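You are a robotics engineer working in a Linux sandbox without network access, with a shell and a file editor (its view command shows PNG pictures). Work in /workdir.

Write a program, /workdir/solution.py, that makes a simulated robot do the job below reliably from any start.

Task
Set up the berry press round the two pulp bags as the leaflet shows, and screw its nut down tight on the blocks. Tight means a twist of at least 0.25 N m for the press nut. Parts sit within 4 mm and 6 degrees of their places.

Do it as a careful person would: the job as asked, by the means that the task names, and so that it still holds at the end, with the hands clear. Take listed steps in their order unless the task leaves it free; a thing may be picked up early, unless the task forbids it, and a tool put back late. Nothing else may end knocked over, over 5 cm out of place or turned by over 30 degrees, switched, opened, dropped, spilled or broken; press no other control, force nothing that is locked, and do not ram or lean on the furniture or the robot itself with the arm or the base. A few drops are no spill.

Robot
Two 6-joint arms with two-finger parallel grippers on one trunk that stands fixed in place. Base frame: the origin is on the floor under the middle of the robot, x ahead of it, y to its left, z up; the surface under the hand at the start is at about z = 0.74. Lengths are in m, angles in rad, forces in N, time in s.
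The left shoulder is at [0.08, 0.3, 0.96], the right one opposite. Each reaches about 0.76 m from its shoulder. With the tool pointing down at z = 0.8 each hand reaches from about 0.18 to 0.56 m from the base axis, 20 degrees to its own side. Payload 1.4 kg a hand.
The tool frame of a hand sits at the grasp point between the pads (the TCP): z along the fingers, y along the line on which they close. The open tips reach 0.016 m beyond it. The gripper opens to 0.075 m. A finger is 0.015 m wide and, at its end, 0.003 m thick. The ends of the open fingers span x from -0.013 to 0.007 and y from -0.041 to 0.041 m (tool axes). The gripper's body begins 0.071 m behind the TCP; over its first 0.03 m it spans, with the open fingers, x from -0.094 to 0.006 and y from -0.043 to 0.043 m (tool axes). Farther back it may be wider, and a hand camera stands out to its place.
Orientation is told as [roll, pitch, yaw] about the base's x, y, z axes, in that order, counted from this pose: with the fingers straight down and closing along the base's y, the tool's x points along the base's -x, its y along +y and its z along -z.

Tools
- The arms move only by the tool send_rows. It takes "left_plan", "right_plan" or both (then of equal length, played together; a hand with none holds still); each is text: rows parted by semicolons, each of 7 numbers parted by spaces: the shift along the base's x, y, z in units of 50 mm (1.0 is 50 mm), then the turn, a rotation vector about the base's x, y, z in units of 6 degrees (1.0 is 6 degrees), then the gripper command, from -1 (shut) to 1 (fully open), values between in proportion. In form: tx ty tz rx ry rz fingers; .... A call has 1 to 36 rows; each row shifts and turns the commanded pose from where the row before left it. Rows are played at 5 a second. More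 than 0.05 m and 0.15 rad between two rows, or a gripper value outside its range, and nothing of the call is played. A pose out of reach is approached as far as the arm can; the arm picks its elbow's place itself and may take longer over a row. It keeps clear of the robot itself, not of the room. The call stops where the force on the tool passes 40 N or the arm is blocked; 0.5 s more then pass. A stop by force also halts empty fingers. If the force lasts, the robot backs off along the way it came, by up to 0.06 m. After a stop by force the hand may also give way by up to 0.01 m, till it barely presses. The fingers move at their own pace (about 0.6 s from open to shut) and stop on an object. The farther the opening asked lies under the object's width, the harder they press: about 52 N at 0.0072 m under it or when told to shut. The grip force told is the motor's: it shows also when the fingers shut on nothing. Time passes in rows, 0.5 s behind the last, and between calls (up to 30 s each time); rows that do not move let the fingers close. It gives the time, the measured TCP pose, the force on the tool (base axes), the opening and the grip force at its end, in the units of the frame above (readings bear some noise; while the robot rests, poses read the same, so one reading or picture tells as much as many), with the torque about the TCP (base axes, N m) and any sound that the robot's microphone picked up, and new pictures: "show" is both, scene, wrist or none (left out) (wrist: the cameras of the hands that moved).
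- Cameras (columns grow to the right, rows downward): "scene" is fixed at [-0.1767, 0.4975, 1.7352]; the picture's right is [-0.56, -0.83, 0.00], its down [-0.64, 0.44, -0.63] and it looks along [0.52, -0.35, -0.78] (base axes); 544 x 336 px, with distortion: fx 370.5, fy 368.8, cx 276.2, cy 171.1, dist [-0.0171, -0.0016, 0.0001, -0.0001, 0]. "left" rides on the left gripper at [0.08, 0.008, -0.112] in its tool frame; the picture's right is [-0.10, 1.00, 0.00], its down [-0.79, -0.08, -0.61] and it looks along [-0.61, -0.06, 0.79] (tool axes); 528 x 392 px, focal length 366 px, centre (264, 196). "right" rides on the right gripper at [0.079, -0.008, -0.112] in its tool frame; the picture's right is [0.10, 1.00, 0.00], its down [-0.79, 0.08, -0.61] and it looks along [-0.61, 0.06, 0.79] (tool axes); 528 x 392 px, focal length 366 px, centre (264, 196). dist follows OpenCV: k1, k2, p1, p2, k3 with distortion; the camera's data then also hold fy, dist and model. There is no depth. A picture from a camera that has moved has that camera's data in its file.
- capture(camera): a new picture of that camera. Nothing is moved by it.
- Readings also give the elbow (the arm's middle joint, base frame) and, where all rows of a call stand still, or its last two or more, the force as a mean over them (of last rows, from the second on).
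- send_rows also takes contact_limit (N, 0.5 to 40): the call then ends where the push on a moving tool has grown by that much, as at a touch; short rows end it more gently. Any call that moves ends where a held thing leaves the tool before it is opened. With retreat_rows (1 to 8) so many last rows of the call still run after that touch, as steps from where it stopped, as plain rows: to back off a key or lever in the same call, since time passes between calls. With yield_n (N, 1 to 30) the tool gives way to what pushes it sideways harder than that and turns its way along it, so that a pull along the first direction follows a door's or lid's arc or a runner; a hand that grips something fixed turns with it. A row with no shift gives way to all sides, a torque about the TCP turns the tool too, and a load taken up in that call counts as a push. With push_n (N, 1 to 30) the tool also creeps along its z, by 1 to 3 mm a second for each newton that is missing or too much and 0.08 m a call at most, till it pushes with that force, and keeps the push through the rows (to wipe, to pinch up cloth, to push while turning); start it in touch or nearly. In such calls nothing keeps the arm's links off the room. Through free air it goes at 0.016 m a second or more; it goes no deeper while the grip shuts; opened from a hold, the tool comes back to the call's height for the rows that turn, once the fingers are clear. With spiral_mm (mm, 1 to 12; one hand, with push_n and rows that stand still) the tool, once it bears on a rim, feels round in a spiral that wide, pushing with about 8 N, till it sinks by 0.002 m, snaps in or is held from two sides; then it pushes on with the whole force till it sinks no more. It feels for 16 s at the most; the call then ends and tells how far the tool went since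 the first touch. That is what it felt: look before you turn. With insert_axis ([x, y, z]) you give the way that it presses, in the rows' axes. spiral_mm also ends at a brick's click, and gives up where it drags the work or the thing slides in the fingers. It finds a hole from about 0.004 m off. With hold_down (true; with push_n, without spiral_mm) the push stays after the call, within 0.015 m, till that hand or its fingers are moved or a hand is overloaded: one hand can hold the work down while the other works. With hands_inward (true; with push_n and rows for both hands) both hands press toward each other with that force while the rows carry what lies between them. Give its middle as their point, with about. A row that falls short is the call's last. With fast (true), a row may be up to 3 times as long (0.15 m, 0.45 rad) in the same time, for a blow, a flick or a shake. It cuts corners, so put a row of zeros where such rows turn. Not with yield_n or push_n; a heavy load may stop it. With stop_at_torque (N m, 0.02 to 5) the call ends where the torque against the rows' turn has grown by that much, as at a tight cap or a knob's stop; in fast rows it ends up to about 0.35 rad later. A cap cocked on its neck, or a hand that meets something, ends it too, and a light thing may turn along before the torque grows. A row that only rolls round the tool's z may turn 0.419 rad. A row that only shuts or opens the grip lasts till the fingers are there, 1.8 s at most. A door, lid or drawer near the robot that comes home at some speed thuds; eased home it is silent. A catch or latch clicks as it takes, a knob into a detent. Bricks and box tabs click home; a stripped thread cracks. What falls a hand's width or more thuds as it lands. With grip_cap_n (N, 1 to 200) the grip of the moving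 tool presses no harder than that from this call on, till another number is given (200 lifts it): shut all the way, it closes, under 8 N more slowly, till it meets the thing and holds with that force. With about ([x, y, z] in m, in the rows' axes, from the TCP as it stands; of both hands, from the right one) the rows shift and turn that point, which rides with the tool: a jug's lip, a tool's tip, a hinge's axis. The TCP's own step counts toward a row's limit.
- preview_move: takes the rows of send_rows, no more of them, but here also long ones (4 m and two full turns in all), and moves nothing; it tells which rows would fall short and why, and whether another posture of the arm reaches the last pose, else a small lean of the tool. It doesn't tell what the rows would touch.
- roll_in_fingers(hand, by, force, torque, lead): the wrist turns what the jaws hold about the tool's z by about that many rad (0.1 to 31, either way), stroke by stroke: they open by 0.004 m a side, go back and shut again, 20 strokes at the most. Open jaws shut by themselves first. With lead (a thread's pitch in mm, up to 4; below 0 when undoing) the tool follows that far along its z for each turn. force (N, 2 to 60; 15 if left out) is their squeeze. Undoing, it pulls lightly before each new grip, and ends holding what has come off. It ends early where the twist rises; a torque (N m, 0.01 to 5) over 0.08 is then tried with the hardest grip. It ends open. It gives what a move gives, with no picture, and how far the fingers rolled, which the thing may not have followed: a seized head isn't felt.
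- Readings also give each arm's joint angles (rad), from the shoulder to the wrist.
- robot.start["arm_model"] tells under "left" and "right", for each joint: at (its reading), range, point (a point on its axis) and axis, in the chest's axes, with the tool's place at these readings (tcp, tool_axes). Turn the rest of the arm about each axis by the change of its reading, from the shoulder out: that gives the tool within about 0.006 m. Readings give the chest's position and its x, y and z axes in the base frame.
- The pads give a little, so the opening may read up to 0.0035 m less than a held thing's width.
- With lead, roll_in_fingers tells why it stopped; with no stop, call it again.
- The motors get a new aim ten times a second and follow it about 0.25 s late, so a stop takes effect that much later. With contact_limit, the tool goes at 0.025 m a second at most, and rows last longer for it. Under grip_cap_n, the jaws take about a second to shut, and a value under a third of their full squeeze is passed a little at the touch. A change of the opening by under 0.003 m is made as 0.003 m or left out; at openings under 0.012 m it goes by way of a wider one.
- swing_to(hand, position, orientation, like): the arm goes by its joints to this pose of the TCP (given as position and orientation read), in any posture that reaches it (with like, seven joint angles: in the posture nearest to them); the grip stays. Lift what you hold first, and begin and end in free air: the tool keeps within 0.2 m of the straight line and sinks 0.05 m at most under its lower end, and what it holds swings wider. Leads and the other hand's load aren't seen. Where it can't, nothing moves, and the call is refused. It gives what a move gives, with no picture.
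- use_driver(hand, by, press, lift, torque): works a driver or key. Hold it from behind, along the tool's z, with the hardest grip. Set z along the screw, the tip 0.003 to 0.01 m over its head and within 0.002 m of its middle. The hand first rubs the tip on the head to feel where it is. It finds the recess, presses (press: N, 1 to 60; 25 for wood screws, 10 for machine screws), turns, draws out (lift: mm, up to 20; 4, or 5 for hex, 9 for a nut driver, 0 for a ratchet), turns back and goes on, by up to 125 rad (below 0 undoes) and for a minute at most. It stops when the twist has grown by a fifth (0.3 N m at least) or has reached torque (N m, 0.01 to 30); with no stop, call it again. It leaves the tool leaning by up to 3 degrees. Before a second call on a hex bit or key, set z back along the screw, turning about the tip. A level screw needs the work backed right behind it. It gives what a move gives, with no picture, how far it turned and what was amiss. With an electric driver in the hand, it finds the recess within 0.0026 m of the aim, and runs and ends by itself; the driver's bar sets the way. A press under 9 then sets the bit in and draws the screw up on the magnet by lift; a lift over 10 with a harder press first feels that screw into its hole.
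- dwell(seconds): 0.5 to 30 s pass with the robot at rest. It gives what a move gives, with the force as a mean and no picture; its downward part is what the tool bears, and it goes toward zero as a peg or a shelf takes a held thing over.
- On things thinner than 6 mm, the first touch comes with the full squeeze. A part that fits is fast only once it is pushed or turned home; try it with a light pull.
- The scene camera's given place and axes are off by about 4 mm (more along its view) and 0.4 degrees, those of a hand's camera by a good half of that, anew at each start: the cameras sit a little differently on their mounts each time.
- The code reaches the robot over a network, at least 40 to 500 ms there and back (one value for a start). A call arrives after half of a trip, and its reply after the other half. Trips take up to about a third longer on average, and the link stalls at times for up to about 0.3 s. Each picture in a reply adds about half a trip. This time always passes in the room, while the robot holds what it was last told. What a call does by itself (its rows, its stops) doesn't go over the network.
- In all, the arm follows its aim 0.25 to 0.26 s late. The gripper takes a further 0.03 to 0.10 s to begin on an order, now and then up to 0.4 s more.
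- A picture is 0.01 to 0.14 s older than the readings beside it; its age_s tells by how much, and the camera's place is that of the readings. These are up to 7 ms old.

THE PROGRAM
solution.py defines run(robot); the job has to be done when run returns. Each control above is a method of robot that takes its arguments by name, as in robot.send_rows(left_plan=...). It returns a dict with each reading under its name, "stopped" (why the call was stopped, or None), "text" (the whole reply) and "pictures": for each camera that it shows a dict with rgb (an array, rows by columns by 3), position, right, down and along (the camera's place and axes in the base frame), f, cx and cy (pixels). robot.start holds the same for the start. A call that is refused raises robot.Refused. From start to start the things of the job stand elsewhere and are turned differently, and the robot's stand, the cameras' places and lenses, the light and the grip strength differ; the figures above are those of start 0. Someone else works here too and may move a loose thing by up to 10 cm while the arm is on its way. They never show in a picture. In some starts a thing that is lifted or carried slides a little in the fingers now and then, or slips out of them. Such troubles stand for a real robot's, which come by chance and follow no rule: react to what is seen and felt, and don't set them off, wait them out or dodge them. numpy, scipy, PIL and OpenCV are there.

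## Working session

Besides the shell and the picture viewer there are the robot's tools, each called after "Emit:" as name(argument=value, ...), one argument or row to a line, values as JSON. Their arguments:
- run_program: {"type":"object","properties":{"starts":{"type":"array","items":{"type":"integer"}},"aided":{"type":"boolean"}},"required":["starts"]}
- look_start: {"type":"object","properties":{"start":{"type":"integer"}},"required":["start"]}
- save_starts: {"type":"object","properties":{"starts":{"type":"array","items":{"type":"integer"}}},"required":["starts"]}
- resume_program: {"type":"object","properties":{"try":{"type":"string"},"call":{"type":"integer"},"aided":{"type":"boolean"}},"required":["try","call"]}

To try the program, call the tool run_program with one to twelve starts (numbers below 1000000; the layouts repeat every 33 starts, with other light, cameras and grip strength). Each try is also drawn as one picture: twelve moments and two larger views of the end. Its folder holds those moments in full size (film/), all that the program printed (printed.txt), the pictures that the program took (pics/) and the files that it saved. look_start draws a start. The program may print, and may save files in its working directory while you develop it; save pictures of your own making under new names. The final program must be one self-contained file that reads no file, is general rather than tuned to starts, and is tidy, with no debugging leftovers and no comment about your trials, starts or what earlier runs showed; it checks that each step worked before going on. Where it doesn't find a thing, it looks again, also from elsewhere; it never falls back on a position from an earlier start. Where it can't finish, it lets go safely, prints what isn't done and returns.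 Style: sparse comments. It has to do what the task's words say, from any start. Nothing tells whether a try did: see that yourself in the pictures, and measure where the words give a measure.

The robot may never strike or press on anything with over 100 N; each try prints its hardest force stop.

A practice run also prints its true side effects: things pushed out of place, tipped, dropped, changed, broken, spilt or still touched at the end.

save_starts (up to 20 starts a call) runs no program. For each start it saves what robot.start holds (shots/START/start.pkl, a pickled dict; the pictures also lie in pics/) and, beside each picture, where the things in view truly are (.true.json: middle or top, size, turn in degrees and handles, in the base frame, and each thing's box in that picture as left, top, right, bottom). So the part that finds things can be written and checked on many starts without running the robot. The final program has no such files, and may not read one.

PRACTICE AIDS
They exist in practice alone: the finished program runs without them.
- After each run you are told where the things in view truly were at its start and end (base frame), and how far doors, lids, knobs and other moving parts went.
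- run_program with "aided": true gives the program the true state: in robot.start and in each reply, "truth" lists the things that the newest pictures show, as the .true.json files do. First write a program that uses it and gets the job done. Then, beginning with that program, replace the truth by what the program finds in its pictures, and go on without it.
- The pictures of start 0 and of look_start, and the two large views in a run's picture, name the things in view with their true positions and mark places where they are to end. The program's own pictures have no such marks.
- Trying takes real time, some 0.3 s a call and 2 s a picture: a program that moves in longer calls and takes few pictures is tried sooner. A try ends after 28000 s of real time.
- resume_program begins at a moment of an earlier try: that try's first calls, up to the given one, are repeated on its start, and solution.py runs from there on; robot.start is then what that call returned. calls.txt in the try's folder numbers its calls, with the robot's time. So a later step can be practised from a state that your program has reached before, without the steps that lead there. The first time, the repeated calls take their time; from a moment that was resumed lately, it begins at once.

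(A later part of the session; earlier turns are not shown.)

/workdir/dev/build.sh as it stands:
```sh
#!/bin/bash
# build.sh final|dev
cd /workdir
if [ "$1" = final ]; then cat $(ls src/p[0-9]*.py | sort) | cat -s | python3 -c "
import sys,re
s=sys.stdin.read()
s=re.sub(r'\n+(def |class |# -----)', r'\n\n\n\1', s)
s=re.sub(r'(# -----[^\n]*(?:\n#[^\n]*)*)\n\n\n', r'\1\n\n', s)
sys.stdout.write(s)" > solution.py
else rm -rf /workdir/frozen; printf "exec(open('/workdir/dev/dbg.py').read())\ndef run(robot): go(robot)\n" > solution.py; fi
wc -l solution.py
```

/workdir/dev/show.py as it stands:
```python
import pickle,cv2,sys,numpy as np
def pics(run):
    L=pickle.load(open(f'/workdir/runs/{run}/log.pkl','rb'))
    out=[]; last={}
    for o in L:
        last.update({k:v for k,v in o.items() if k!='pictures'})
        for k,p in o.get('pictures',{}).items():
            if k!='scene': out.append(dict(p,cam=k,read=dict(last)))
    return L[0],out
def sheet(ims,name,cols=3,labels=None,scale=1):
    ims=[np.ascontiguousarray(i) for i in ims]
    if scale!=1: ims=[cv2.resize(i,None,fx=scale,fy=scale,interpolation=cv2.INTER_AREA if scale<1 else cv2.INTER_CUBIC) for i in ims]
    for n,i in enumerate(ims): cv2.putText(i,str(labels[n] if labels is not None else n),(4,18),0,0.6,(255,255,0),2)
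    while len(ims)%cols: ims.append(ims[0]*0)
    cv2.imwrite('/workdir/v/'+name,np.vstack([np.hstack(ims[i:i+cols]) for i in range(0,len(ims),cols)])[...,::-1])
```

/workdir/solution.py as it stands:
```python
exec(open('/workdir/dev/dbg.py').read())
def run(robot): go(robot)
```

```bash
cd /workdir && sed -n 1,250p src/p92_job.py
```

```text
# ---------------------------------------------------------------- the job

# postures of the left arm, high over the table, from which the two cameras between them see all of it
TOUR = np.array([[0.2, -0.08, 1.71, 1.36, 1.75, 0.61], [-0.17, 0.09, 1.49, 1.37, 0.98, 1.44],
                 [-0.14, -0.21, 1.59, 1.32, 1.48, 1.72], [-0.46, 0.39, 0.99, 1.32, 1.54, 1.77],
                 [-0.42, 0.23, 1.27, 1.36, 1.72, 0.57], [-0.47, -0.11, 1.82, 1.31, 1.31, -1.43]])
PARTS = dict(leaflet=1, bag=2, half=2, holder=1, board=2, block=2, nut=1, staple=2)
GRIP_FORCE = dict(bag=42, half=45, staple=25, board=30, block=30, nut=40)
FIRST_LIMIT = dict(bag=0.65, half=0.6, staple=0.75, board=0.7, block=0.6, nut=0.8)
FRESH_GRIP = spread(1, (1.5, 1, 1.5))
SLIDE = spread((2, 0.3, 2), (0.5, 3, 0.5))
# how a load may have slid: a factor on SLIDE, a swing about the pads in degrees, and the better fit that this asks for
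SLIDES = [(0.02, 0, 0), (1, 0, 0.04), (16, 0, 0.1)] + [(9, swing, 0.16) for swing in (-100, -75, -50, -25, 25, 50, 75, 100)]
LET_GO = spread((2, 2, 1.2), (1.2, 1.2, 3))
JOSTLED = spread((0.7, 0.7, 0.1), (0.1, 0.1, 0.7))
TOUCH, TIGHTENING_FORCE = 24, 14.5


class Job:
    def __init__(self, robot):
        self.driver = Driver(robot)
        self.arms = self.driver.arms
        self.scene = Scene(self.arms)
        self.planner = Planner(self.scene)
        self.hints = {kind: [] for kind in PARTS}
        self.close_ups, self.fumbles, self.cranking, self.tight = [], 0, None, False

    def other(self, arm):
        return self.arms[arm is self.arms[0]]

    # ------------------------------------------------------------ moving

    def follow(self, arm, corners, pace, look=False, origin=None, **options):
        reply = self.driver.play({arm: self.driver.paced(arm, corners, pace, origin)}, 3, look=look, **options)
        if arm.load and arm.opening < 0.003:
            self.lose(arm.load, f"slipped from the {arm.side} hand")
        if reply["halted"]:
            raise Setback(f"the {arm.side} arm was stopped")
        return reply["shots"]

    def travel(self, arm, goal, look=False):
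        for attempt in range(3):
            corners = self.planner.route(arm, goal)
            if corners is not None:
                return self.follow(arm, corners, 0.022 if arm.load else 0.03, look)
            if attempt < 2:
                self.get_clear(arm)
            if attempt == 0 and np.abs(goal - arm.own(TOUR[0])).max() > 0.1:
                self.park(self.other(arm))
        raise Setback(f"the {arm.side} arm has no clear way")

    def park(self, arm):
        if np.abs(arm.q - arm.own(TOUR[0])).max() > 0.1:
            self.travel(arm, arm.own(TOUR[0]))

    def slide(self, arm, T, pace=0.01, look=False, **options):
        """Moves the hand in a straight line to its true pose T."""
        q = arm.reach(between(arm.hand(), T, 5))[1:]
        if arm.slack(q).min() < -0.06:
            raise Setback(f"the {arm.side} arm can't reach")
        return self.follow(arm, q, pace, look, **options)

    def rise(self, arm, height=LIFT[2], look=False):
        return self.follow(arm, [arm.raised(arm.q, h) for h in np.linspace(0, height, 5)[1:]], 0.01, look)

    def get_clear(self, arm):
        self.follow(arm, self.planner.way_out(arm), 0.004, free=False)

    def settle(self, arm, T, within=0.0015):
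        for tries in range(4):
            error = gap(arm.hand(), T)
            if tries > 1 and norm(error[:3]) > 0.007:
                raise Setback(f"the {arm.side} hand is blocked")
            if tries == 3 or norm(error[:3]) + 0.04 * norm(error[3:]) < within:
                break
            self.slide(arm, T, 0.005)

    # ------------------------------------------------------------ looking

    def see(self, shots):
        """Takes pictures into the estimate, and returns each thing's fit."""
        fits = [self.scene.observe(shot) for shot in shots]
        return {t: pooled([f[t] for f in fits]) for t in self.scene.things}

    def mind(self, arm, shots):
        """Follows the load. That it has slid in the fingers is believed only if it makes for a clearly better fit."""
        scene, thing, tries = self.scene, arm.load, []
        before, about = scene.state(), carried(thing.T[:3, 3])
        for doubt, swing, handicap in SLIDES:
            if swing and (tries[0][1].count < 40 or better(*tries[:3])[0] > 0.4):
                break
            scene.restore(before)
            scene.loosen(thing, doubt * about @ SLIDE @ about.T)
            thing.T = pose(turn(Y, swing * DEG)) @ thing.T
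            fit = self.see(shots)[thing]
            tries.append((fit.edges * min(fit.colour / 0.5, 1) - handicap * max(70 / (fit.count + 1), 1), fit, scene.state()))
            if not swing and (fit.count < 15 or fit.good and fit.edges > (0.5 if doubt >= 1 else 0.72)):
                break
        _, fit, state = better(*tries)
        scene.restore(state)
        if not fit.good and fit.count >= 40:
            raise Setback(f"the {thing.kind} has shifted in the {arm.side} hand")

    def lose(self, thing, why):
        self.forget(thing)
        raise Setback(f"the {thing.kind} {why}")

    def forget(self, thing):
        self.hints[thing.kind] = [thing.where()]
        if thing.holder:
            thing.holder.load = None
        self.scene.things.remove(thing)
        if thing.kind == "holder":
            self.scene.things = [t for t in self.scene.things if t.kind != "staple" or norm(t.middle() - thing.middle()) > 0.05]

    def watch(self, arm, thing, busy=None):
        q = self.planner.watching(arm, thing, busy)
        arm.asked = 0
        return [] if q is None else self.travel(arm, q, True)

    def tour(self, jitter):
        shots = []
        for arm in self.arms:
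            arm.asked = 0
            if self.scene.table is not None:
                self.park(arm)
        for q in TOUR + jitter * self.planner.rng.uniform(-1, 1, TOUR.shape) * (0.1, 0, 0, 0.1, 0.25, 0.25):
            paths = {arm: self.driver.paced(arm, [arm.own(q)], 0.035) for arm in self.arms}
            shots += self.driver.play(paths, 3, look=True)["shots"]
        return shots

    def missing(self):
        return [kind for kind, count in PARTS.items() for _ in range(count - len(self.scene.of(kind)))]

    def survey(self):
        """Looks the table over, drops the things that are no longer where they were, and finds all that is missing."""
        scene, shots, self.close_ups = self.scene, [], []
        for attempt in range(3):
            fresh, first = self.tour(attempt > 0), scene.table is None
            shots = fresh + shots[:12]
            if first:
                find_press(scene, shots)
                if not scene.things:
                    continue
            else:
                for thing in scene.things[1:]:
                    scene.loosen(thing, JOSTLED)
                fits = [scene.observe(shot) for shot in fresh]
                enclosed = scene.of("bag") * (not free_sides(scene, "half"))
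                for thing in scene.things[1:]:
                    if thing in scene.things and thing not in enclosed and sum(int(f[thing].bad) - int(f[thing].good) for f in fits) > 0:
                        self.forget(thing)
            hull = Hull(scene, shots)
            scene.table = hull.table() if first else scene.table
            found = [self.find(shots, hull, kind, not first) for kind in self.missing()]
            if first:
                recalibrate(scene, shots)
            elif any(found):
                self.see(shots + self.close_ups)
            count_staves(scene, shots)
            if not self.missing() or attempt and not any(kind in PLACES for kind in self.missing()):
                return
        raise Setback("not found: " + ", ".join(self.missing() if scene.things else ["press"]))

    def find(self, shots, hull, kind, closely):
        """Adds a thing of this kind to the scene if there is one more of them."""
        scene, hints = self.scene, list(self.hints[kind])
        if kind == "staple":
            hints += [holder.T @ pose(p=(x * MM, 0, 4 * MM)) for holder in scene.of("holder") for x in SEATS]
        if kind in PLACES and self.hints[kind]:
            hints += [place_of(scene, kind, side) for side in free_sides(scene, kind)]
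        loaded = kind == "holder" and not scene.of("staple")
        best = guess_lying(scene, shots, hull, "loaded_holder" if loaded else kind, hints)
        if closely and kind in PLACES and best[0] < SURE + 0.05:
            lumps = Hull(scene, shots, step=0.008, count=(110, 188, 27)).lumps(kind, scene.table)
            for point in itertools.islice(lumps, 3):
                close_ups = self.look_at(point)
                best = better(best, guess_lying(scene, close_ups, hull, kind, hints))
                if best[0] < SURE + 0.1:
                    best = better(best, guess_tumbled(scene, shots, close_ups, kind, point))
                if best[0] > SURE:
                    break
        if best[1] is not None:
            hull.clear(SHAPES[kind], best[1])
            return scene.add(kind, *best[1:])

    def look_at(self, point):
        shots = []
        for arm in self.arms:
            for q in self.planner.lookouts(arm, point):
                shots += self.travel(arm, q, True)
            self.park(arm)
        self.see(shots)
        self.close_ups += shots
        return shots

    # ------------------------------------------------------------ handling

    def approach(self, arm, thing, target, above=LIFT):
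        """Brings the hand over a tool pose that goes with a thing, and makes sure that nothing there has been moved."""
        self.park(self.other(arm))
        self.scene.loosen(thing, spread((3, 3, 0), (0, 0, 2)))
        fits = self.see(self.travel(arm, arm.reach(shifted(target(), above)), True))
        if not fits[thing].good and not fits[thing].bad:
            fits[thing] = self.see(self.watch(self.other(arm), thing, arm.reach(target())))[thing]
        for near, fit in fits.items():
            loose = near.kind in GRIPS and not near.side and norm(near.middle() - thing.middle()) < 0.15
            if not fit.good if near is thing else loose and fit.gone:
                self.lose(near, "is not where it was")
        self.settle(arm, shifted(target(), above), 0.003)

    def pick(self, arm, thing, grip, width, above=LIFT):
        target = lambda: thing.T @ grip
        costs = self.planner.hold_costs(arm, thing, target()[None], width[None], [above])
        arm.asked = min(width + PICK_GAPS[costs.argmin()], WIDEST)
        self.approach(arm, thing, target, above)
        shots = self.slide(arm, target(), 0.007, True, contact_limit=TOUCH)
        if norm(gap(arm.hand(), target())[:3]) > 0.008:
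            raise Setback(f"the {arm.side} hand can't get down to the {thing.kind}")
        if self.see(shots)[thing].gone:
            self.lose(thing, "is not where it was")
        self.settle(arm, target(), 0.002)
        self.driver.jaws(arm, 0, 6, grip_cap_n=GRIP_FORCE[thing.kind])
        if abs(arm.opening - width) > 0.008 or arm.opening < 0.003:
            self.driver.jaws(arm, width + PICK_GAPS[-1], 4)
            self.lose(thing, "was not gripped")
        along_pads = gap(pose(), inv(target()) @ arm.hand()) * (1, 0, 1, 0, 1, 0)
        held = inv(grip @ nudged(pose(), along_pads))
        arm.load, self.fumbles, about = thing, 0, carried(held[:3, 3])
        self.scene.put(thing, held, about @ FRESH_GRIP @ about.T, arm)
        self.mind(arm, self.rise(arm, look=True))

    def suits(self, arm, site):
        """Whether the hand can bring its load to a site, as that sits in the fingers now."""
        q = arm.reach(site.where() @ inv(arm.load.T))[None]
        return arm.slack(q)[0] > -0.03 and self.planner.clearance(arm, q, arm.opening, [arm.load])[0] > self.planner.margin / 2

    def put(self, arm, sites):
        """Sets the load down at the first of the sites, or at another if that suits the grip better."""
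        thing, helper, watched = arm.load, self.other(arm), []
        target = lambda shift=0: shifted(site.where(), shift) @ inv(thing.T)
        both = lambda shots: shots + [self.driver.capture(helper) for _ in watched]
        for _ in range(3):
            site = self.planner.landing(arm, sites) or sites[0]
            self.mind(arm, self.travel(arm, arm.reach(target(site.entry[0])), True))
            if self.suits(arm, site):
                watched = self.watch(helper, thing, arm.reach(target(site.entry[-1])))
                if watched:
```

```bash
cd /workdir && sed -n 251,500p src/p92_job.py; cat dev/dbg.py
```

```text
                    self.mind(arm, [self.driver.capture(arm)] + watched)
            if self.suits(arm, site):
                self.mind(arm, both(self.slide(arm, target(site.entry[-1]), look=True)))
            if self.suits(arm, site):
                break
        else:
            raise Setback(f"the {thing.kind} can't be put down with this grip")
        for allowed in (0.004, 0.006, 0.008):
            self.settle(arm, target(site.entry[-1]))
            self.mind(arm, both(self.slide(arm, target(), 0.005, True, free=False)))
            error, height = gap(site.where(), thing.where()), gap(site.rest(), thing.where())[2]
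            if (error[2] < allowed or thing.kind == "staple" and height < 0.016) and norm(error[3:]) < 7 * DEG:
                break
            self.mind(arm, both(self.slide(arm, target(site.entry[-1]), look=True)))
        else:
            raise Setback(f"the {thing.kind} doesn't go down")
        if norm(error[:2]) > 0.0015 and thing.kind != "staple":
            self.settle(arm, target())
        self.let_go(arm, nudged(site.rest(), gap(site.where(), thing.where()) * (1, 1, 0, 0, 0, 1)))
        for neighbour in self.scene.things:
            if neighbour.side:
                self.scene.loosen(neighbour, JOSTLED)
        fit = self.see(both(self.rise(arm, look=True)))[thing]
        if not fit.good or site.side and (fit.edges < 0.5 or misfit(self.scene, thing, site.side) > 0.6):
            self.scene.loosen(thing, LET_GO)
            if not any([self.see(self.watch(a, thing))[thing].good for a in (arm, helper)]) and not fit.good:
                self.lose(thing, "is not where it was put")

    def let_go(self, arm, T):
        thing, arm.load = arm.load, None
        self.scene.put(thing, T, LET_GO)
        self.follow(arm, [arm.q], 0.01, free=False)
        self.driver.jaws(arm, arm.opening + RELEASE_GAP + 0.001, 3)

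    def put_aside(self, arm):
        """Sets the load down out of the way: squarely if that can be done, else by feel."""
        thing, planner = arm.load, self.planner
        self.get_clear(arm)
        self.fumbles += 1
        if self.fumbles < 3:
            site = planner.landing(arm, stands_of(self.scene, thing.kind)) or planner.landing(arm, planner.spots(thing))
            if site:
                return self.put(arm, [site])
        plan = planner.unloading(arm, thing, [(0, inv(thing.T), arm.opening)])[1]
        if plan:
            self.travel(arm, arm.reach(shifted(plan[-1] @ inv(thing.T), LIFT)))
        if not planner.may_drop(thing):
            raise Setback(f"there is nowhere to put the {thing.kind} down")
        self.feel_down(arm)

    def feel_down(self, arm):
        drop = apply(arm.load.where(), arm.load.shape.verts)[:, 2].min() - TABLE
        self.driver.play({arm: self.driver.paced(arm, [arm.raised(arm.q, -drop)], 0.005)}, free=False, contact_limit=12)
        self.let_go(arm, arm.load.where())
        self.rise(arm)

    def set_upright(self, thing):
        """Takes a thing that has tumbled and lets it go low over the table, so that it tips back onto its foot."""
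        plan = self.planner.righting(thing)
        if plan:
            arm, grip, width, T = plan
            self.pick(arm, thing, grip, width, (thing.T @ grip)[:3, :3] @ BACK_OFF)
            self.mind(arm, self.travel(arm, arm.reach(shifted(T @ inv(thing.T), LIFT)), True))
            self.slide(arm, T @ inv(thing.T), 0.007, free=False)
            self.let_go(arm, thing.where())
            self.slide(arm, arm.hand() @ pose(p=BACK_OFF), 0.005, free=False)
            self.rise(arm)
        return bool(plan)

    def shove(self, thing):
        """Pushes or draws a thing that can't be gripped where it lies to a better place."""
        plan = self.planner.shove(thing)
        if plan:
            arm, tool, shift, on_top, outcome = plan
            touch, arm.asked = inv(thing.T) @ tool, 0
            self.approach(arm, thing, lambda: thing.T @ touch)
            self.slide(arm, shifted(thing.T @ touch, 0.004 * UP * on_top), 0.007, free=False)
            q = arm.reach(shifted(thing.T @ touch, np.linspace(0, 1, 9)[:, None] * shift))
            q += arm.give(q, TIP, DRAG_FORCE[thing.kind] * on_top)
            self.follow(arm, q[:1], 0.005, free=False)
            self.follow(arm, q, 0.004, free=False, origin=q[0], contact_limit=TOUCH)
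            self.slide(arm, shifted(arm.hand(), -0.006 * unit(shift) * (not on_top) + 0.01 * UP), free=False)
            self.rise(arm)
            thing.T = outcome
        return bool(plan)

    def review(self, kind):
        """Notes which parts of a kind sit in their places. A near miss passes once it has been tried again,
        and a part that others cover is seen too poorly to be judged closely."""
        covered = any(t.side for later in list(PLACES)[list(PLACES).index(kind) + 1:] for t in self.scene.of(later))
        for thing in self.scene.of(kind):
            side = min((1, -1)[:PARTS[kind]], key=lambda side: misfit(self.scene, thing, side))
            limit = 2.0 if covered else 1.0 if thing.side else min(FIRST_LIMIT[kind] + 0.15 * max(thing.tries - 1, 0), 1.0)
            thing.side = side if misfit(self.scene, thing, side) < limit else None

    def install(self, kind):
        """Makes one move toward filling the places of a kind of part."""
        scene, sides = self.scene, free_sides(self.scene, kind)
        if kind in RESTAGED and 1 in sides:
            for thing in scene.of(kind):
                thing.side = None
        things = [t for t in scene.of(kind) if not t.side]
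        astray = [(t, side) for t in things for side in sides if t.tries and misfit(scene, t, side) < 4]
        if astray:
            things, sides = [astray[0][0]], [astray[0][1]]
        sites = [s for side in sides[:2 if kind in HALF_ROUND else 1] for s in sites_of(scene, kind, side)]
        for self.planner.margin in MARGINS:
            move = self.planner.choose(things, sites, stands_of(scene, kind))
            if move:
                break
        if move:
            arm, thing, grip, site = move
            self.pick(arm, thing, GRIPS[kind].T[grip], GRIPS[kind].width[grip])
            self.put(arm, [site] + [s for s in sites if s.side == site.side])
            thing.tries += site.side is not None
        elif astray and misfit(scene, *astray[0]) < 1:
            things[0].side = sides[0]
        else:
            self.ready(things)
        self.review(kind)

    def ready(self, things):
        """Makes one of some things fit to be gripped, and looks for it again."""
        for self.planner.margin, thing in itertools.product(MARGINS, things):
            lying = apply(thing.T, thing.shape.verts)[:, 2].min() < TABLE + 0.0025
            means = [self.shove] * bool(lying) + [self.set_upright]
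            if any(move(thing) for move in means[::-1 if upset(thing.kind, thing.T[2, :3]) > 10 * DEG else 1]):
                self.forget(thing)
                return self.survey()
        raise Setback(f"no way to move a {things[0].kind} was found")

    # ------------------------------------------------------------ the nut

    def play(self, nut):
        """How far the nut still is above the blocks."""
        return nut.T[2, 3] - max(block.T[2, 3] for block in self.scene.of("block")) - BLOCK_HEIGHT * MM

    def stroke(self, nut, hard):
        """Pushes a handle round with the shut fingertips. Returns whether the nut held against the push."""
        plan = self.planner.stroke(nut, hard, self.cranking)
        if plan is None:
            raise Setback("the nut's handles can't be reached")
        arm, R, start, touch, end = plan
        self.cranking, centre, radius = arm, nut.T[:3, 3], CRANK[0]
        tool = lambda a, ahead=0: pose(R, apply(flat(*centre, a), CRANK - ahead * Y) - R @ TIP)
        tip = lambda near: near + wrap(azimuth(apply(arm.hand(), TIP) - centre) - near)
        self.park(self.other(arm))
        arm.asked = 0
        self.travel(arm, arm.reach(shifted(tool(start), CRANK_LIFT)))
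        free = max(end, touch - max(self.play(nut) - 1.2 * MM, 0) / PITCH * 2 * math.pi)
        self.slide(arm, tool(start))
        self.follow(arm, arm.reach(tool(np.linspace(start, free, 16))), 0.008, free=False)
        now, ahead, held = tip(free), 0.009, False
        while free > end and not held and (now > end or ahead > 0.009) and now > end - 30 * DEG:
            reply = self.driver.play({arm: arm.reach(tool(now, ahead))[None]}, 3, free=False)
            before, now = now, tip(now)
            force = np.dot(reply.get(arm.side + "_mean force", reply[arm.side + "_contact_force"]), turn(UP, now) @ Y)
            stalled = (before - now) * radius < 0.005
            held = reply["halted"] or stalled and (not hard or ahead > 0.055 or ahead > 0.03 and force > TIGHTENING_FORCE)
            ahead = ahead + 0.004 if stalled else max(ahead - 0.004, 0.009)
        turned = max(touch - now, 0)
        nut.T = shifted(nut.T @ flat(0, 0, 0, -turned), -turned / (2 * math.pi) * PITCH * UP)
        self.scene.loosen(nut, spread((0.2, 0.2, 0.5), (0.2, 0.2, 8)))
        self.slide(arm, tool(now + 10 * DEG), free=False)
        if not self.see(self.rise(arm, CRANK_LIFT[2], True))[nut].good:
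            self.lose(nut, "is not seen on the spindle")
        return held

    def screw_down(self):
        nut = self.scene.of("nut")[0]
        if self.stroke(nut, False) and self.stroke(nut, True):
            if self.play(nut) > 0.002:
                raise Setback("the nut sticks before it reaches the blocks")
            self.tight = True

    # ------------------------------------------------------------ the whole

    def recover(self):
        """Puts down what is held, lifts the hands clear and takes a fresh look."""
        for arm in self.arms:
            arm.bias = np.zeros(6)
            if arm.load:
                self.put_aside(arm)
            for _ in range(4):
                if self.scene.table is not None and arm.hand()[2, 3] < TABLE + 0.12:
                    self.get_clear(arm)
        self.survey()

    def work(self):
        setbacks, unsure = [], True
        for _ in range(90):
            try:
                if unsure:
                    self.recover()
                    for kind in PLACES:
                        self.review(kind)
                unsure, kinds = False, [kind for kind in PLACES if free_sides(self.scene, kind)]
                if kinds:
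                    self.install(kinds[0])
                elif not self.tight:
                    self.screw_down()
                else:
                    return
            except Setback as setback:
                print(f"Setback: {setback}.")
                setbacks, unsure = setbacks + [str(setback)], True
                for arm in self.arms:
                    self.planner.shunned[arm].append(arm.hand())
                if len(setbacks) > 20 or setbacks[-3:] == setbacks[-1:] * 3 and setbacks[-1].startswith("no"):
                    return

    def withdraw(self):
        for arm in self.arms:
            try:
                if arm.load:
                    self.feel_down(arm)
                if self.scene.things:
                    self.park(arm)
            except Setback as setback:
                print(f"Setback: {setback}.")

    def report(self):
        undone = [f"a {kind} is not in its place" for kind in PLACES for _ in free_sides(self.scene, kind)]
        undone += ["the nut is not tight"] * (not self.tight)
        print("Not done: " + "; ".join(undone) + "." if undone else "The press is set up and its nut is tight.")


def run(robot):
    job = Job(robot)
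    job.work()
    job.withdraw()
    job.report()
exec(open('/workdir/dev/lib.py').read())
import traceback, os
class Tap:
    def __init__(s, r): s.r = r; s.start = r.start; s.Refused = r.Refused; s.n = 0; s.truth = {}; s.last = r.start; s.rec = []
    def __getattr__(s, k):
        def f(**kw):
            o = getattr(s.r, k)(**kw); s.n += 1
            if 'left_position' in o: s.last = o
            s.truth = o.get('truth') or s.truth
            return o
        return f
def tilt(G): return round(math.acos(np.clip(-G[2,2],-1,1))/DEG)
def f6(g): return '[%.1f %.1f %.1f|%.1f %.1f %.1f]' % (*(g[:3]*1e3), *(g[3:]/DEG))
def desc(t): T = t.where(); return '%s(%d,%d,%d y%d l%d)' % (t.kind, *np.round(t.middle() * 1e3), yaw_of(T) / DEG, lean_of(T) / DEG)
_trial = trial; LOG = [print]
def trial(scene, shots, kind, T, cov=STANDING):
    r = _trial(scene, shots, kind, T, cov); LOG[0]('    trial', kind, np.round(apply(r[1], SHAPES[kind].centre) * 1e3), 'y%d l%d %.2f' % (yaw_of(r[1]) / DEG, lean_of(r[1]) / DEG, r[0])); return r
_gt = guess_tumbled; JOB = [None]
def packed(shots): return [(sh.arm.side, {a.side: v for a, v in sh.stance.items()}, dict(rgb=sh.view.rgb, f=sh.view.f, cx=sh.view.cx, cy=sh.view.cy)) for sh in shots]
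def guess_tumbled(scene, shots, close_ups, kind, point):
    j = JOB[0]; j.save(); pickle.dump((packed(shots), packed(close_ups), kind, point), open('st/tumbled%03d.pkl' % j.tap.n, 'wb'))
    r = _gt(scene, shots, close_ups, kind, point); j.log('TEXT TUMBLED', kind, point, len(close_ups), '%.2f' % r[0]); return r
class Dbg(Job):
    def __init__(s, robot):
        s.tap = Tap(robot); super().__init__(s.tap); s.t0 = time.time(); s.logf = open('log.txt', 'w'); os.makedirs('ov', exist_ok=True); os.makedirs('st', exist_ok=True)
        s.mot = []; send = s.driver.send; LOG[0] = s.log; JOB[0] = s
        def logged(commands, look=False, **o):
            pre = {a: (a.q.copy(), a.command.copy(), a.bias.copy()) for a in commands}; r = send(commands, look, **o)
            for a, c in commands.items(): s.mot.append(dict(n=s.tap.n, side=a.side, pre=pre[a], cmd=c, q=a.q.copy(), load=a.load and a.load.kind, com=a.load and apply(a.load.T, a.load.shape.centre), F=r.get(a.side + '_mean force', r[a.side + '_contact_force']), M=r[a.side + '_wrist_torque']))
            extra = [l for l in r['text'].split('\n') if 'sound' in l or 'microphone' in l or 'stopped' in l or 'reach' in l or 'left the' in l or 'heard' in l]
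            if extra: s.log('  TEXT', extra)
            return r
        s.driver.send = logged
    def log(s, *a): print('c%d %ds' % (s.tap.n, time.time()-s.t0), *a, file=s.logf, flush=True)
    def see(s, shots):
        before = {t: t.T for t in s.scene.things}
        fits = super().see(shots)
        for sh in shots[:2]:
            cv2.imwrite('ov/%03d_%s.jpg' % (s.tap.n, sh.arm.side), picture(s.scene, sh, 1)[..., ::-1], [1, 92]); cv2.imwrite('ov/%03d_%s_raw.jpg' % (s.tap.n, sh.arm.side), sh.view.rgb[..., ::-1], [1, 97])
        t = getattr(s, 'focus', None)
        if t in fits: s.log('  see', ''.join(sh.arm.side[0] for sh in shots), t.kind, 'n%d e%.2f c%.2f' % (fits[t].count, fits[t].edges, fits[t].colour), f6(gap(before[t], t.T)),
              ' '.join('BAD:%s' % x.kind for x, f in fits.items() if f.bad))
        return fits
    def follow(s, arm, corners, pace, look=False, **o):
        D = getattr(s, 'drops', [])
        if arm.load and arm.load.kind in D and pace > 0.02 and s.tap.n > getattr(s, 'after', 0):
            D.remove(arm.load.kind); path = s.driver.paced(arm, corners, pace); path = path[:s.rand.integers(5, 12)]
            for _ in range(40):
                q = arm.inverse(nudged(arm.forward(path[-1])[3], np.r_[0, 0, 0.03, s.rand.normal(0, 0.55, 3)]))
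                if arm.slack(q) > 0.05 and s.planner.clearance(arm, np.linspace(path[-1], q, 8)[1:], arm.opening + 0.02, (), 0.015, s.planner.other_arm(arm), arm.load).min() > 0.012:
                    path = np.vstack([path, s.driver.paced(arm, [q], 0.03, path[-1])]); break
            s.driver.play({arm: path}, 1, free=False); s.log('TEXT DROP', desc(arm.load)); print('drop', desc(arm.load))
            s.driver.jaws(arm, arm.opening + 0.02, 4); s.driver.jaws(arm, 0, 5)
            if arm.opening < 0.003: s.lose(arm.load, 'slipped')
        r = super().follow(arm, corners, pace, look, **o)
        s.log('  move', arm.side[0], len(corners), f6(gap(arm.hand(np.array(corners[-1])), arm.hand())), 'F', np.round(s.tap.last[arm.side + '_contact_force']), 'op %.1f' % (arm.opening*1e3))
        return r
    def tour(s, jitter):
        shots = super().tour(jitter)
        pickle.dump([(sh.arm.side, {a.side: v for a, v in sh.stance.items()}, dict(rgb=sh.view.rgb, f=sh.view.f, cx=sh.view.cx, cy=sh.view.cy)) for sh in shots], open('st/tour%03d.pkl' % s.tap.n, 'wb')); s.save()
        return shots
    def survey(s):
        s.log('SURVEY'); s.focus = None
        try: super().survey()
        finally: s.log('FOUND', s.scene.table is not None and s.scene.table.ravel(), ' '.join(map(desc, s.scene.things)))
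    def recover(s):
        s.log('RECOVER', getattr(s, 'why', '')); super().recover()
    def guard(s, f, *a):
        s.save()
        try: return f(*a)
        except Setback as e: s.why = str(e); raise
    def install(s, kind): return s.guard(super().install, kind)
    def screw_down(s): return s.guard(super().screw_down)
    def forget(s, thing): s.log('FORGET', desc(thing)); super().forget(thing)
    def pick(s, arm, thing, G, width, *a):
        s.focus = thing
        s.log('PICK', desc(thing), arm.side, 'grip', np.round(G[:3, 3]*1e3), 'tilt', tilt(G), 'width %.1f' % (width*1e3))
        return super().pick(arm, thing, G, width, *a)
    def put(s, arm, sites):
        thing = s.focus = arm.load; site = sites[0]; s.log('PUT', thing.kind, site.side, site.where()[:3, 3], 'cost %.1f' % site.cost)
        super().put(arm, sites)
        R = min((x.rest() for x in sites), key=lambda R: norm(gap(R, thing.T)))
        s.log('RESULT', thing.kind, f6(gap(R, thing.T)), 'misfit %.2f' % misfit(s.scene, thing, site.side) if site.side else 'stop')
    def shove(s, thing):
        s.focus = thing; s.log('SHOVE', desc(thing)); r = super().shove(thing); s.log('SHOVED', r, desc(thing)); return r
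    def set_upright(s, thing):
        s.focus = thing; s.log('SHOVE-UPRIGHT', desc(thing)); r = super().set_upright(thing); s.log('SHOVED', r, desc(thing)); return r
    def stroke(s, nut, hard):
        s.focus = nut; k = len(s.mot); r = super().stroke(nut, hard)
        s.log('STROKE', s.cranking.side[0], 'hard' * hard, r, 'play %.2f' % (s.play(nut) * 1e3), desc(nut), 'F', [int(norm(np.array(m['F']))) for m in s.mot[k:] if len(m['cmd']) == 4]); return r
    def let_go(s, arm, T):
        s.log('  let go', f6(gap(T, arm.load.where()))); return super().let_go(arm, T)
    def save(s):
        pickle.dump(s.mot, open('mot.pkl', 'wb')); d = s.driver
        pickle.dump(dict(call=s.tap.n, arms=[{k: v for k, v in a.__dict__.items() if k not in ('load','view')} for a in s.arms], P=s.scene.P, table=s.scene.table, tone=[d.tone[a] for a in s.arms], hints=s.hints,
                         things=[(t.kind, t.T, t.slot, t.side, t.tries) for t in s.scene.things]), open('st/%03d.pkl' % s.tap.n, 'wb'))
    def load(s, path, live=True):
        o = pickle.load(open(path, 'rb'))
        for a, v, t in zip(s.arms, o['arms'], o['tone']): a.__dict__.update(v); s.driver.tone[a] = t
        s.tap.n = o['call']
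        for a in s.arms:
            if live: s.driver.capture(a)
        s.scene.P, s.scene.table, s.hints = o['P'], o['table'], o.get('hints', s.hints); s.scene.things = []
        for k, T, slot, side, *tries in o['things']:
            t = Thing(k, T, slot); t.side = side; t.tries = (tries or [0])[0]; s.scene.things.append(t)
        s.scene.posture = {a: a.q for a in s.arms}
        if live and len(s.scene.things) >= 14:
            rec = s.recover
            def once(): s.recover = rec
            s.recover = once
def go(robot, start=None, state=None, drops=0, kinds=None, after=0, screw=True):
    if state: robot.start = pickle.load(open('/workdir/shots/%d/start.pkl' % start, 'rb')) if isinstance(start, int) else pickle.load(open(start, 'rb'))
    pickle.dump({k: v for k, v in robot.start.items()}, open('start.pkl', 'wb'))
    j = Dbg(robot)
    try:
        if state: j.load(state)
        j.rand = np.random.default_rng(int(robot.start['pictures']['left']['rgb'].sum())); j.after = after; j.tight = not screw
        j.drops = list(j.rand.choice(kinds or list(PLACES), drops, replace=False))
        j.work(); j.withdraw(); j.report()
        print('misfits', ' '.join('%s %.2f' % (t.kind[:3], misfit(j.scene, t, t.side)) for t in j.scene.things if t.side), '| real %ds' % (time.time() - j.t0))
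    except Exception as e:
        j.log(traceback.format_exc()); print('CRASH', traceback.format_exc()[-500:])
    j.save()
    return j
```

```bash
cd /workdir && cat dev/ed.py && cat dev/lib.py | head -40 && dev/build.sh final && python3 - <<'E'
import re,ast,collections
s=open('solution.py').read()
t=ast.parse(s)
names=collections.Counter(re.findall(r'[A-Za-z_]\w*',s))
print([n for n,c in names.items() if c==1 and (n.isupper() or re.search(r'def %s\b|self\.%s\b'%(n,n),s))])
for i,l in enumerate(s.split('\n'),1):
    if len(l)>132: print(i,len(l),l.strip()[:90])
E
dev/build.sh dev; python3 -m pyflakes --version; python3 -m pycodestyle --version
```

```text
def sub(p, a, b, n=1):
    p='/workdir/'+p; s=open(p).read(); assert s.count(a)>=1, (p,a); open(p,'w').write(s.replace(a,b) if n==0 else s.replace(a,b,n))
def cut(p, a, b, new):
    p='/workdir/'+p; s=open(p).read(); i=s.index(a); k=s.index(b,i) if b else len(s); open(p,'w').write(s[:i]+new+s[k:])
import glob, pickle, json, sys, time
sys.path.insert(0,'/workdir/dev')
for _f in sorted(glob.glob('/workdir/src/p[0-9]*.py')): exec(compile(open(_f).read(),_f,'exec'))
from show import pics, sheet
np.set_printoptions(linewidth=200,precision=3,suppress=True)
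def overlay(view, eye, things, scale=2, gamma=0.8, solid=False):
    r = Render(view, eye, things)
    im = cv2.resize((255 * (view.rgb / 255.) ** gamma).astype(np.uint8), None, fx=scale, fy=scale, interpolation=cv2.INTER_CUBIC)
    if solid:
        m=cv2.resize(r.solid[r.face].astype(np.float32),im.shape[1::-1],interpolation=cv2.INTER_NEAREST)
        im[cv2.morphologyEx(m,cv2.MORPH_GRADIENT,np.ones((2,2)))>0]=(255,255,0)
    for k, (s, T) in enumerate(things):
        e = r.edges(k, 4.0)
        if e is None: continue
        for u, v in view.project(apply(inv(eye) @ T, e['points'])):
            cv2.circle(im, (int((u + .5) * scale * 8 - 4), int((v + .5) * scale * 8 - 4)), 7, (0, 255, 0), -1, cv2.LINE_AA, 3)
    return im
KIND={'pulp bag':'bag','basket half':'half','half-round board':'board','press block':'block','press nut':'nut','staple holder':'holder','brass staple':'staple','leaflet':'leaflet'}
class Fake:
    def __init__(s,start): s.start=start
def replay(run):
    L=pickle.load(open(f'/workdir/runs/{run}/log.pkl','rb')); d=Driver(Fake(L[0])); shots=[]; truth={}
    for o in L:
        for t in o.get('truth',[]): truth[t['name'],tuple(np.round(t['centre'],2))]=t
    sc=Scene(d.arms)
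    for o in L[1:]:
        if 'left_position' in o:
            for a in d.arms: a.update(o)
        for a in d.arms:
            if a.side in o.get('pictures',{}): shots.append(d.shot(a,o['pictures'][a.side]))
    return d,sc,shots,[t for t in truth.values() if t['name'] in KIND]
def compare(sc,truth):
    out=[]
    for t in truth:
        k=KIND[t['name']]; c=np.array(t['centre']); S=[x for x in sc.things if x.kind.endswith(k)]
        if not S: out.append(k+' MISSING'); continue
        x=min(S,key=lambda x:norm(x.middle()[:2]-c[:2])); per=360 if k in('bag','half','board','leaflet') else 180
        out.append('%s %s %.1f'%(k,((x.middle()-c)[:2]*1e3).round(1),(yaw_of(x.where())/DEG-t['yaw']+per/2)%per-per/2))
    return ' | '.join(out)
def picture(sc,shot,scale=1):
2179 solution.py
['INTER_AREA', 'BORDER_REPLICATE', 'INTER_NEAREST', 'MORPH_OPEN', 'run']
542 133 lever = [np.cross(F[..., :3, k], weight - F[..., :3, 3])[..., 2] for F, k in ((upper, 1), 
945 135 def __init__(self, scene, shots, corner=(0.14, -0.75, TABLE + 0.002), step=(0.005, 0.005, 
1117 151 hull = Hull(scene, close_ups + shots * (len(close_ups) < 3), point - 2 * size, size / 14, 
1190 143 facing = (N @ N[i] < -0.94) & (depth > 0.004) & (depth < WIDEST - 0.006) & (norm(P[i] - P 
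1271 134 return np.min([least] + [apart(shape, wrist if k == 4 else tool, [SHELF], far) for k, (sha
1327 135 q = arm.inverse(shifted(arm.forward(arm.q)[3], np.array([0.006, 0.014, 0.025, 0.04])[:, No
1375 137 costs = {k: way[k] + self.hold_costs(arm, arm.load, tools[k:k + 1], np.array([arm.opening]
1440 134 second = [onward[a] - grips.cost + self.grip_cost(a, thing, None, poses[k], among) for a, 
1450 141 swing, dip, roll, distance = (a.ravel() for a in np.meshgrid(range(-60, 61, 15), range(25,
1518 137 tools = pose(random_turns(self.rng, count), self.rng.uniform((0.28, -0.45, TABLE + 0.04), 
1560 137 for way, along in itertools.product(turn(UP, np.arange(0, 360, 15) * DEG) @ X, (0, -aside,
1598 133 rough = remote[1:] + [6 * norm(slide[3]) for slide in slides] - 40 * apart(thing.shape, T[
1607 137 tools = self.pokes(arm, np.linspace(first, point + shift, 6), range(-30, 31, 15), range(12
1696 138 stands.append(Site(lambda h=holder, T=flat(x * MM, 0, 4 * MM, yaw): h.T @ T, [0.035 * UP, 
1850 137 if thing in scene.things and thing not in enclosed and sum(int(f[thing].bad) - int(f[thing
2 solution.py
python3.13: No module named pyflakes
python3.13: No module named pycodestyle
```

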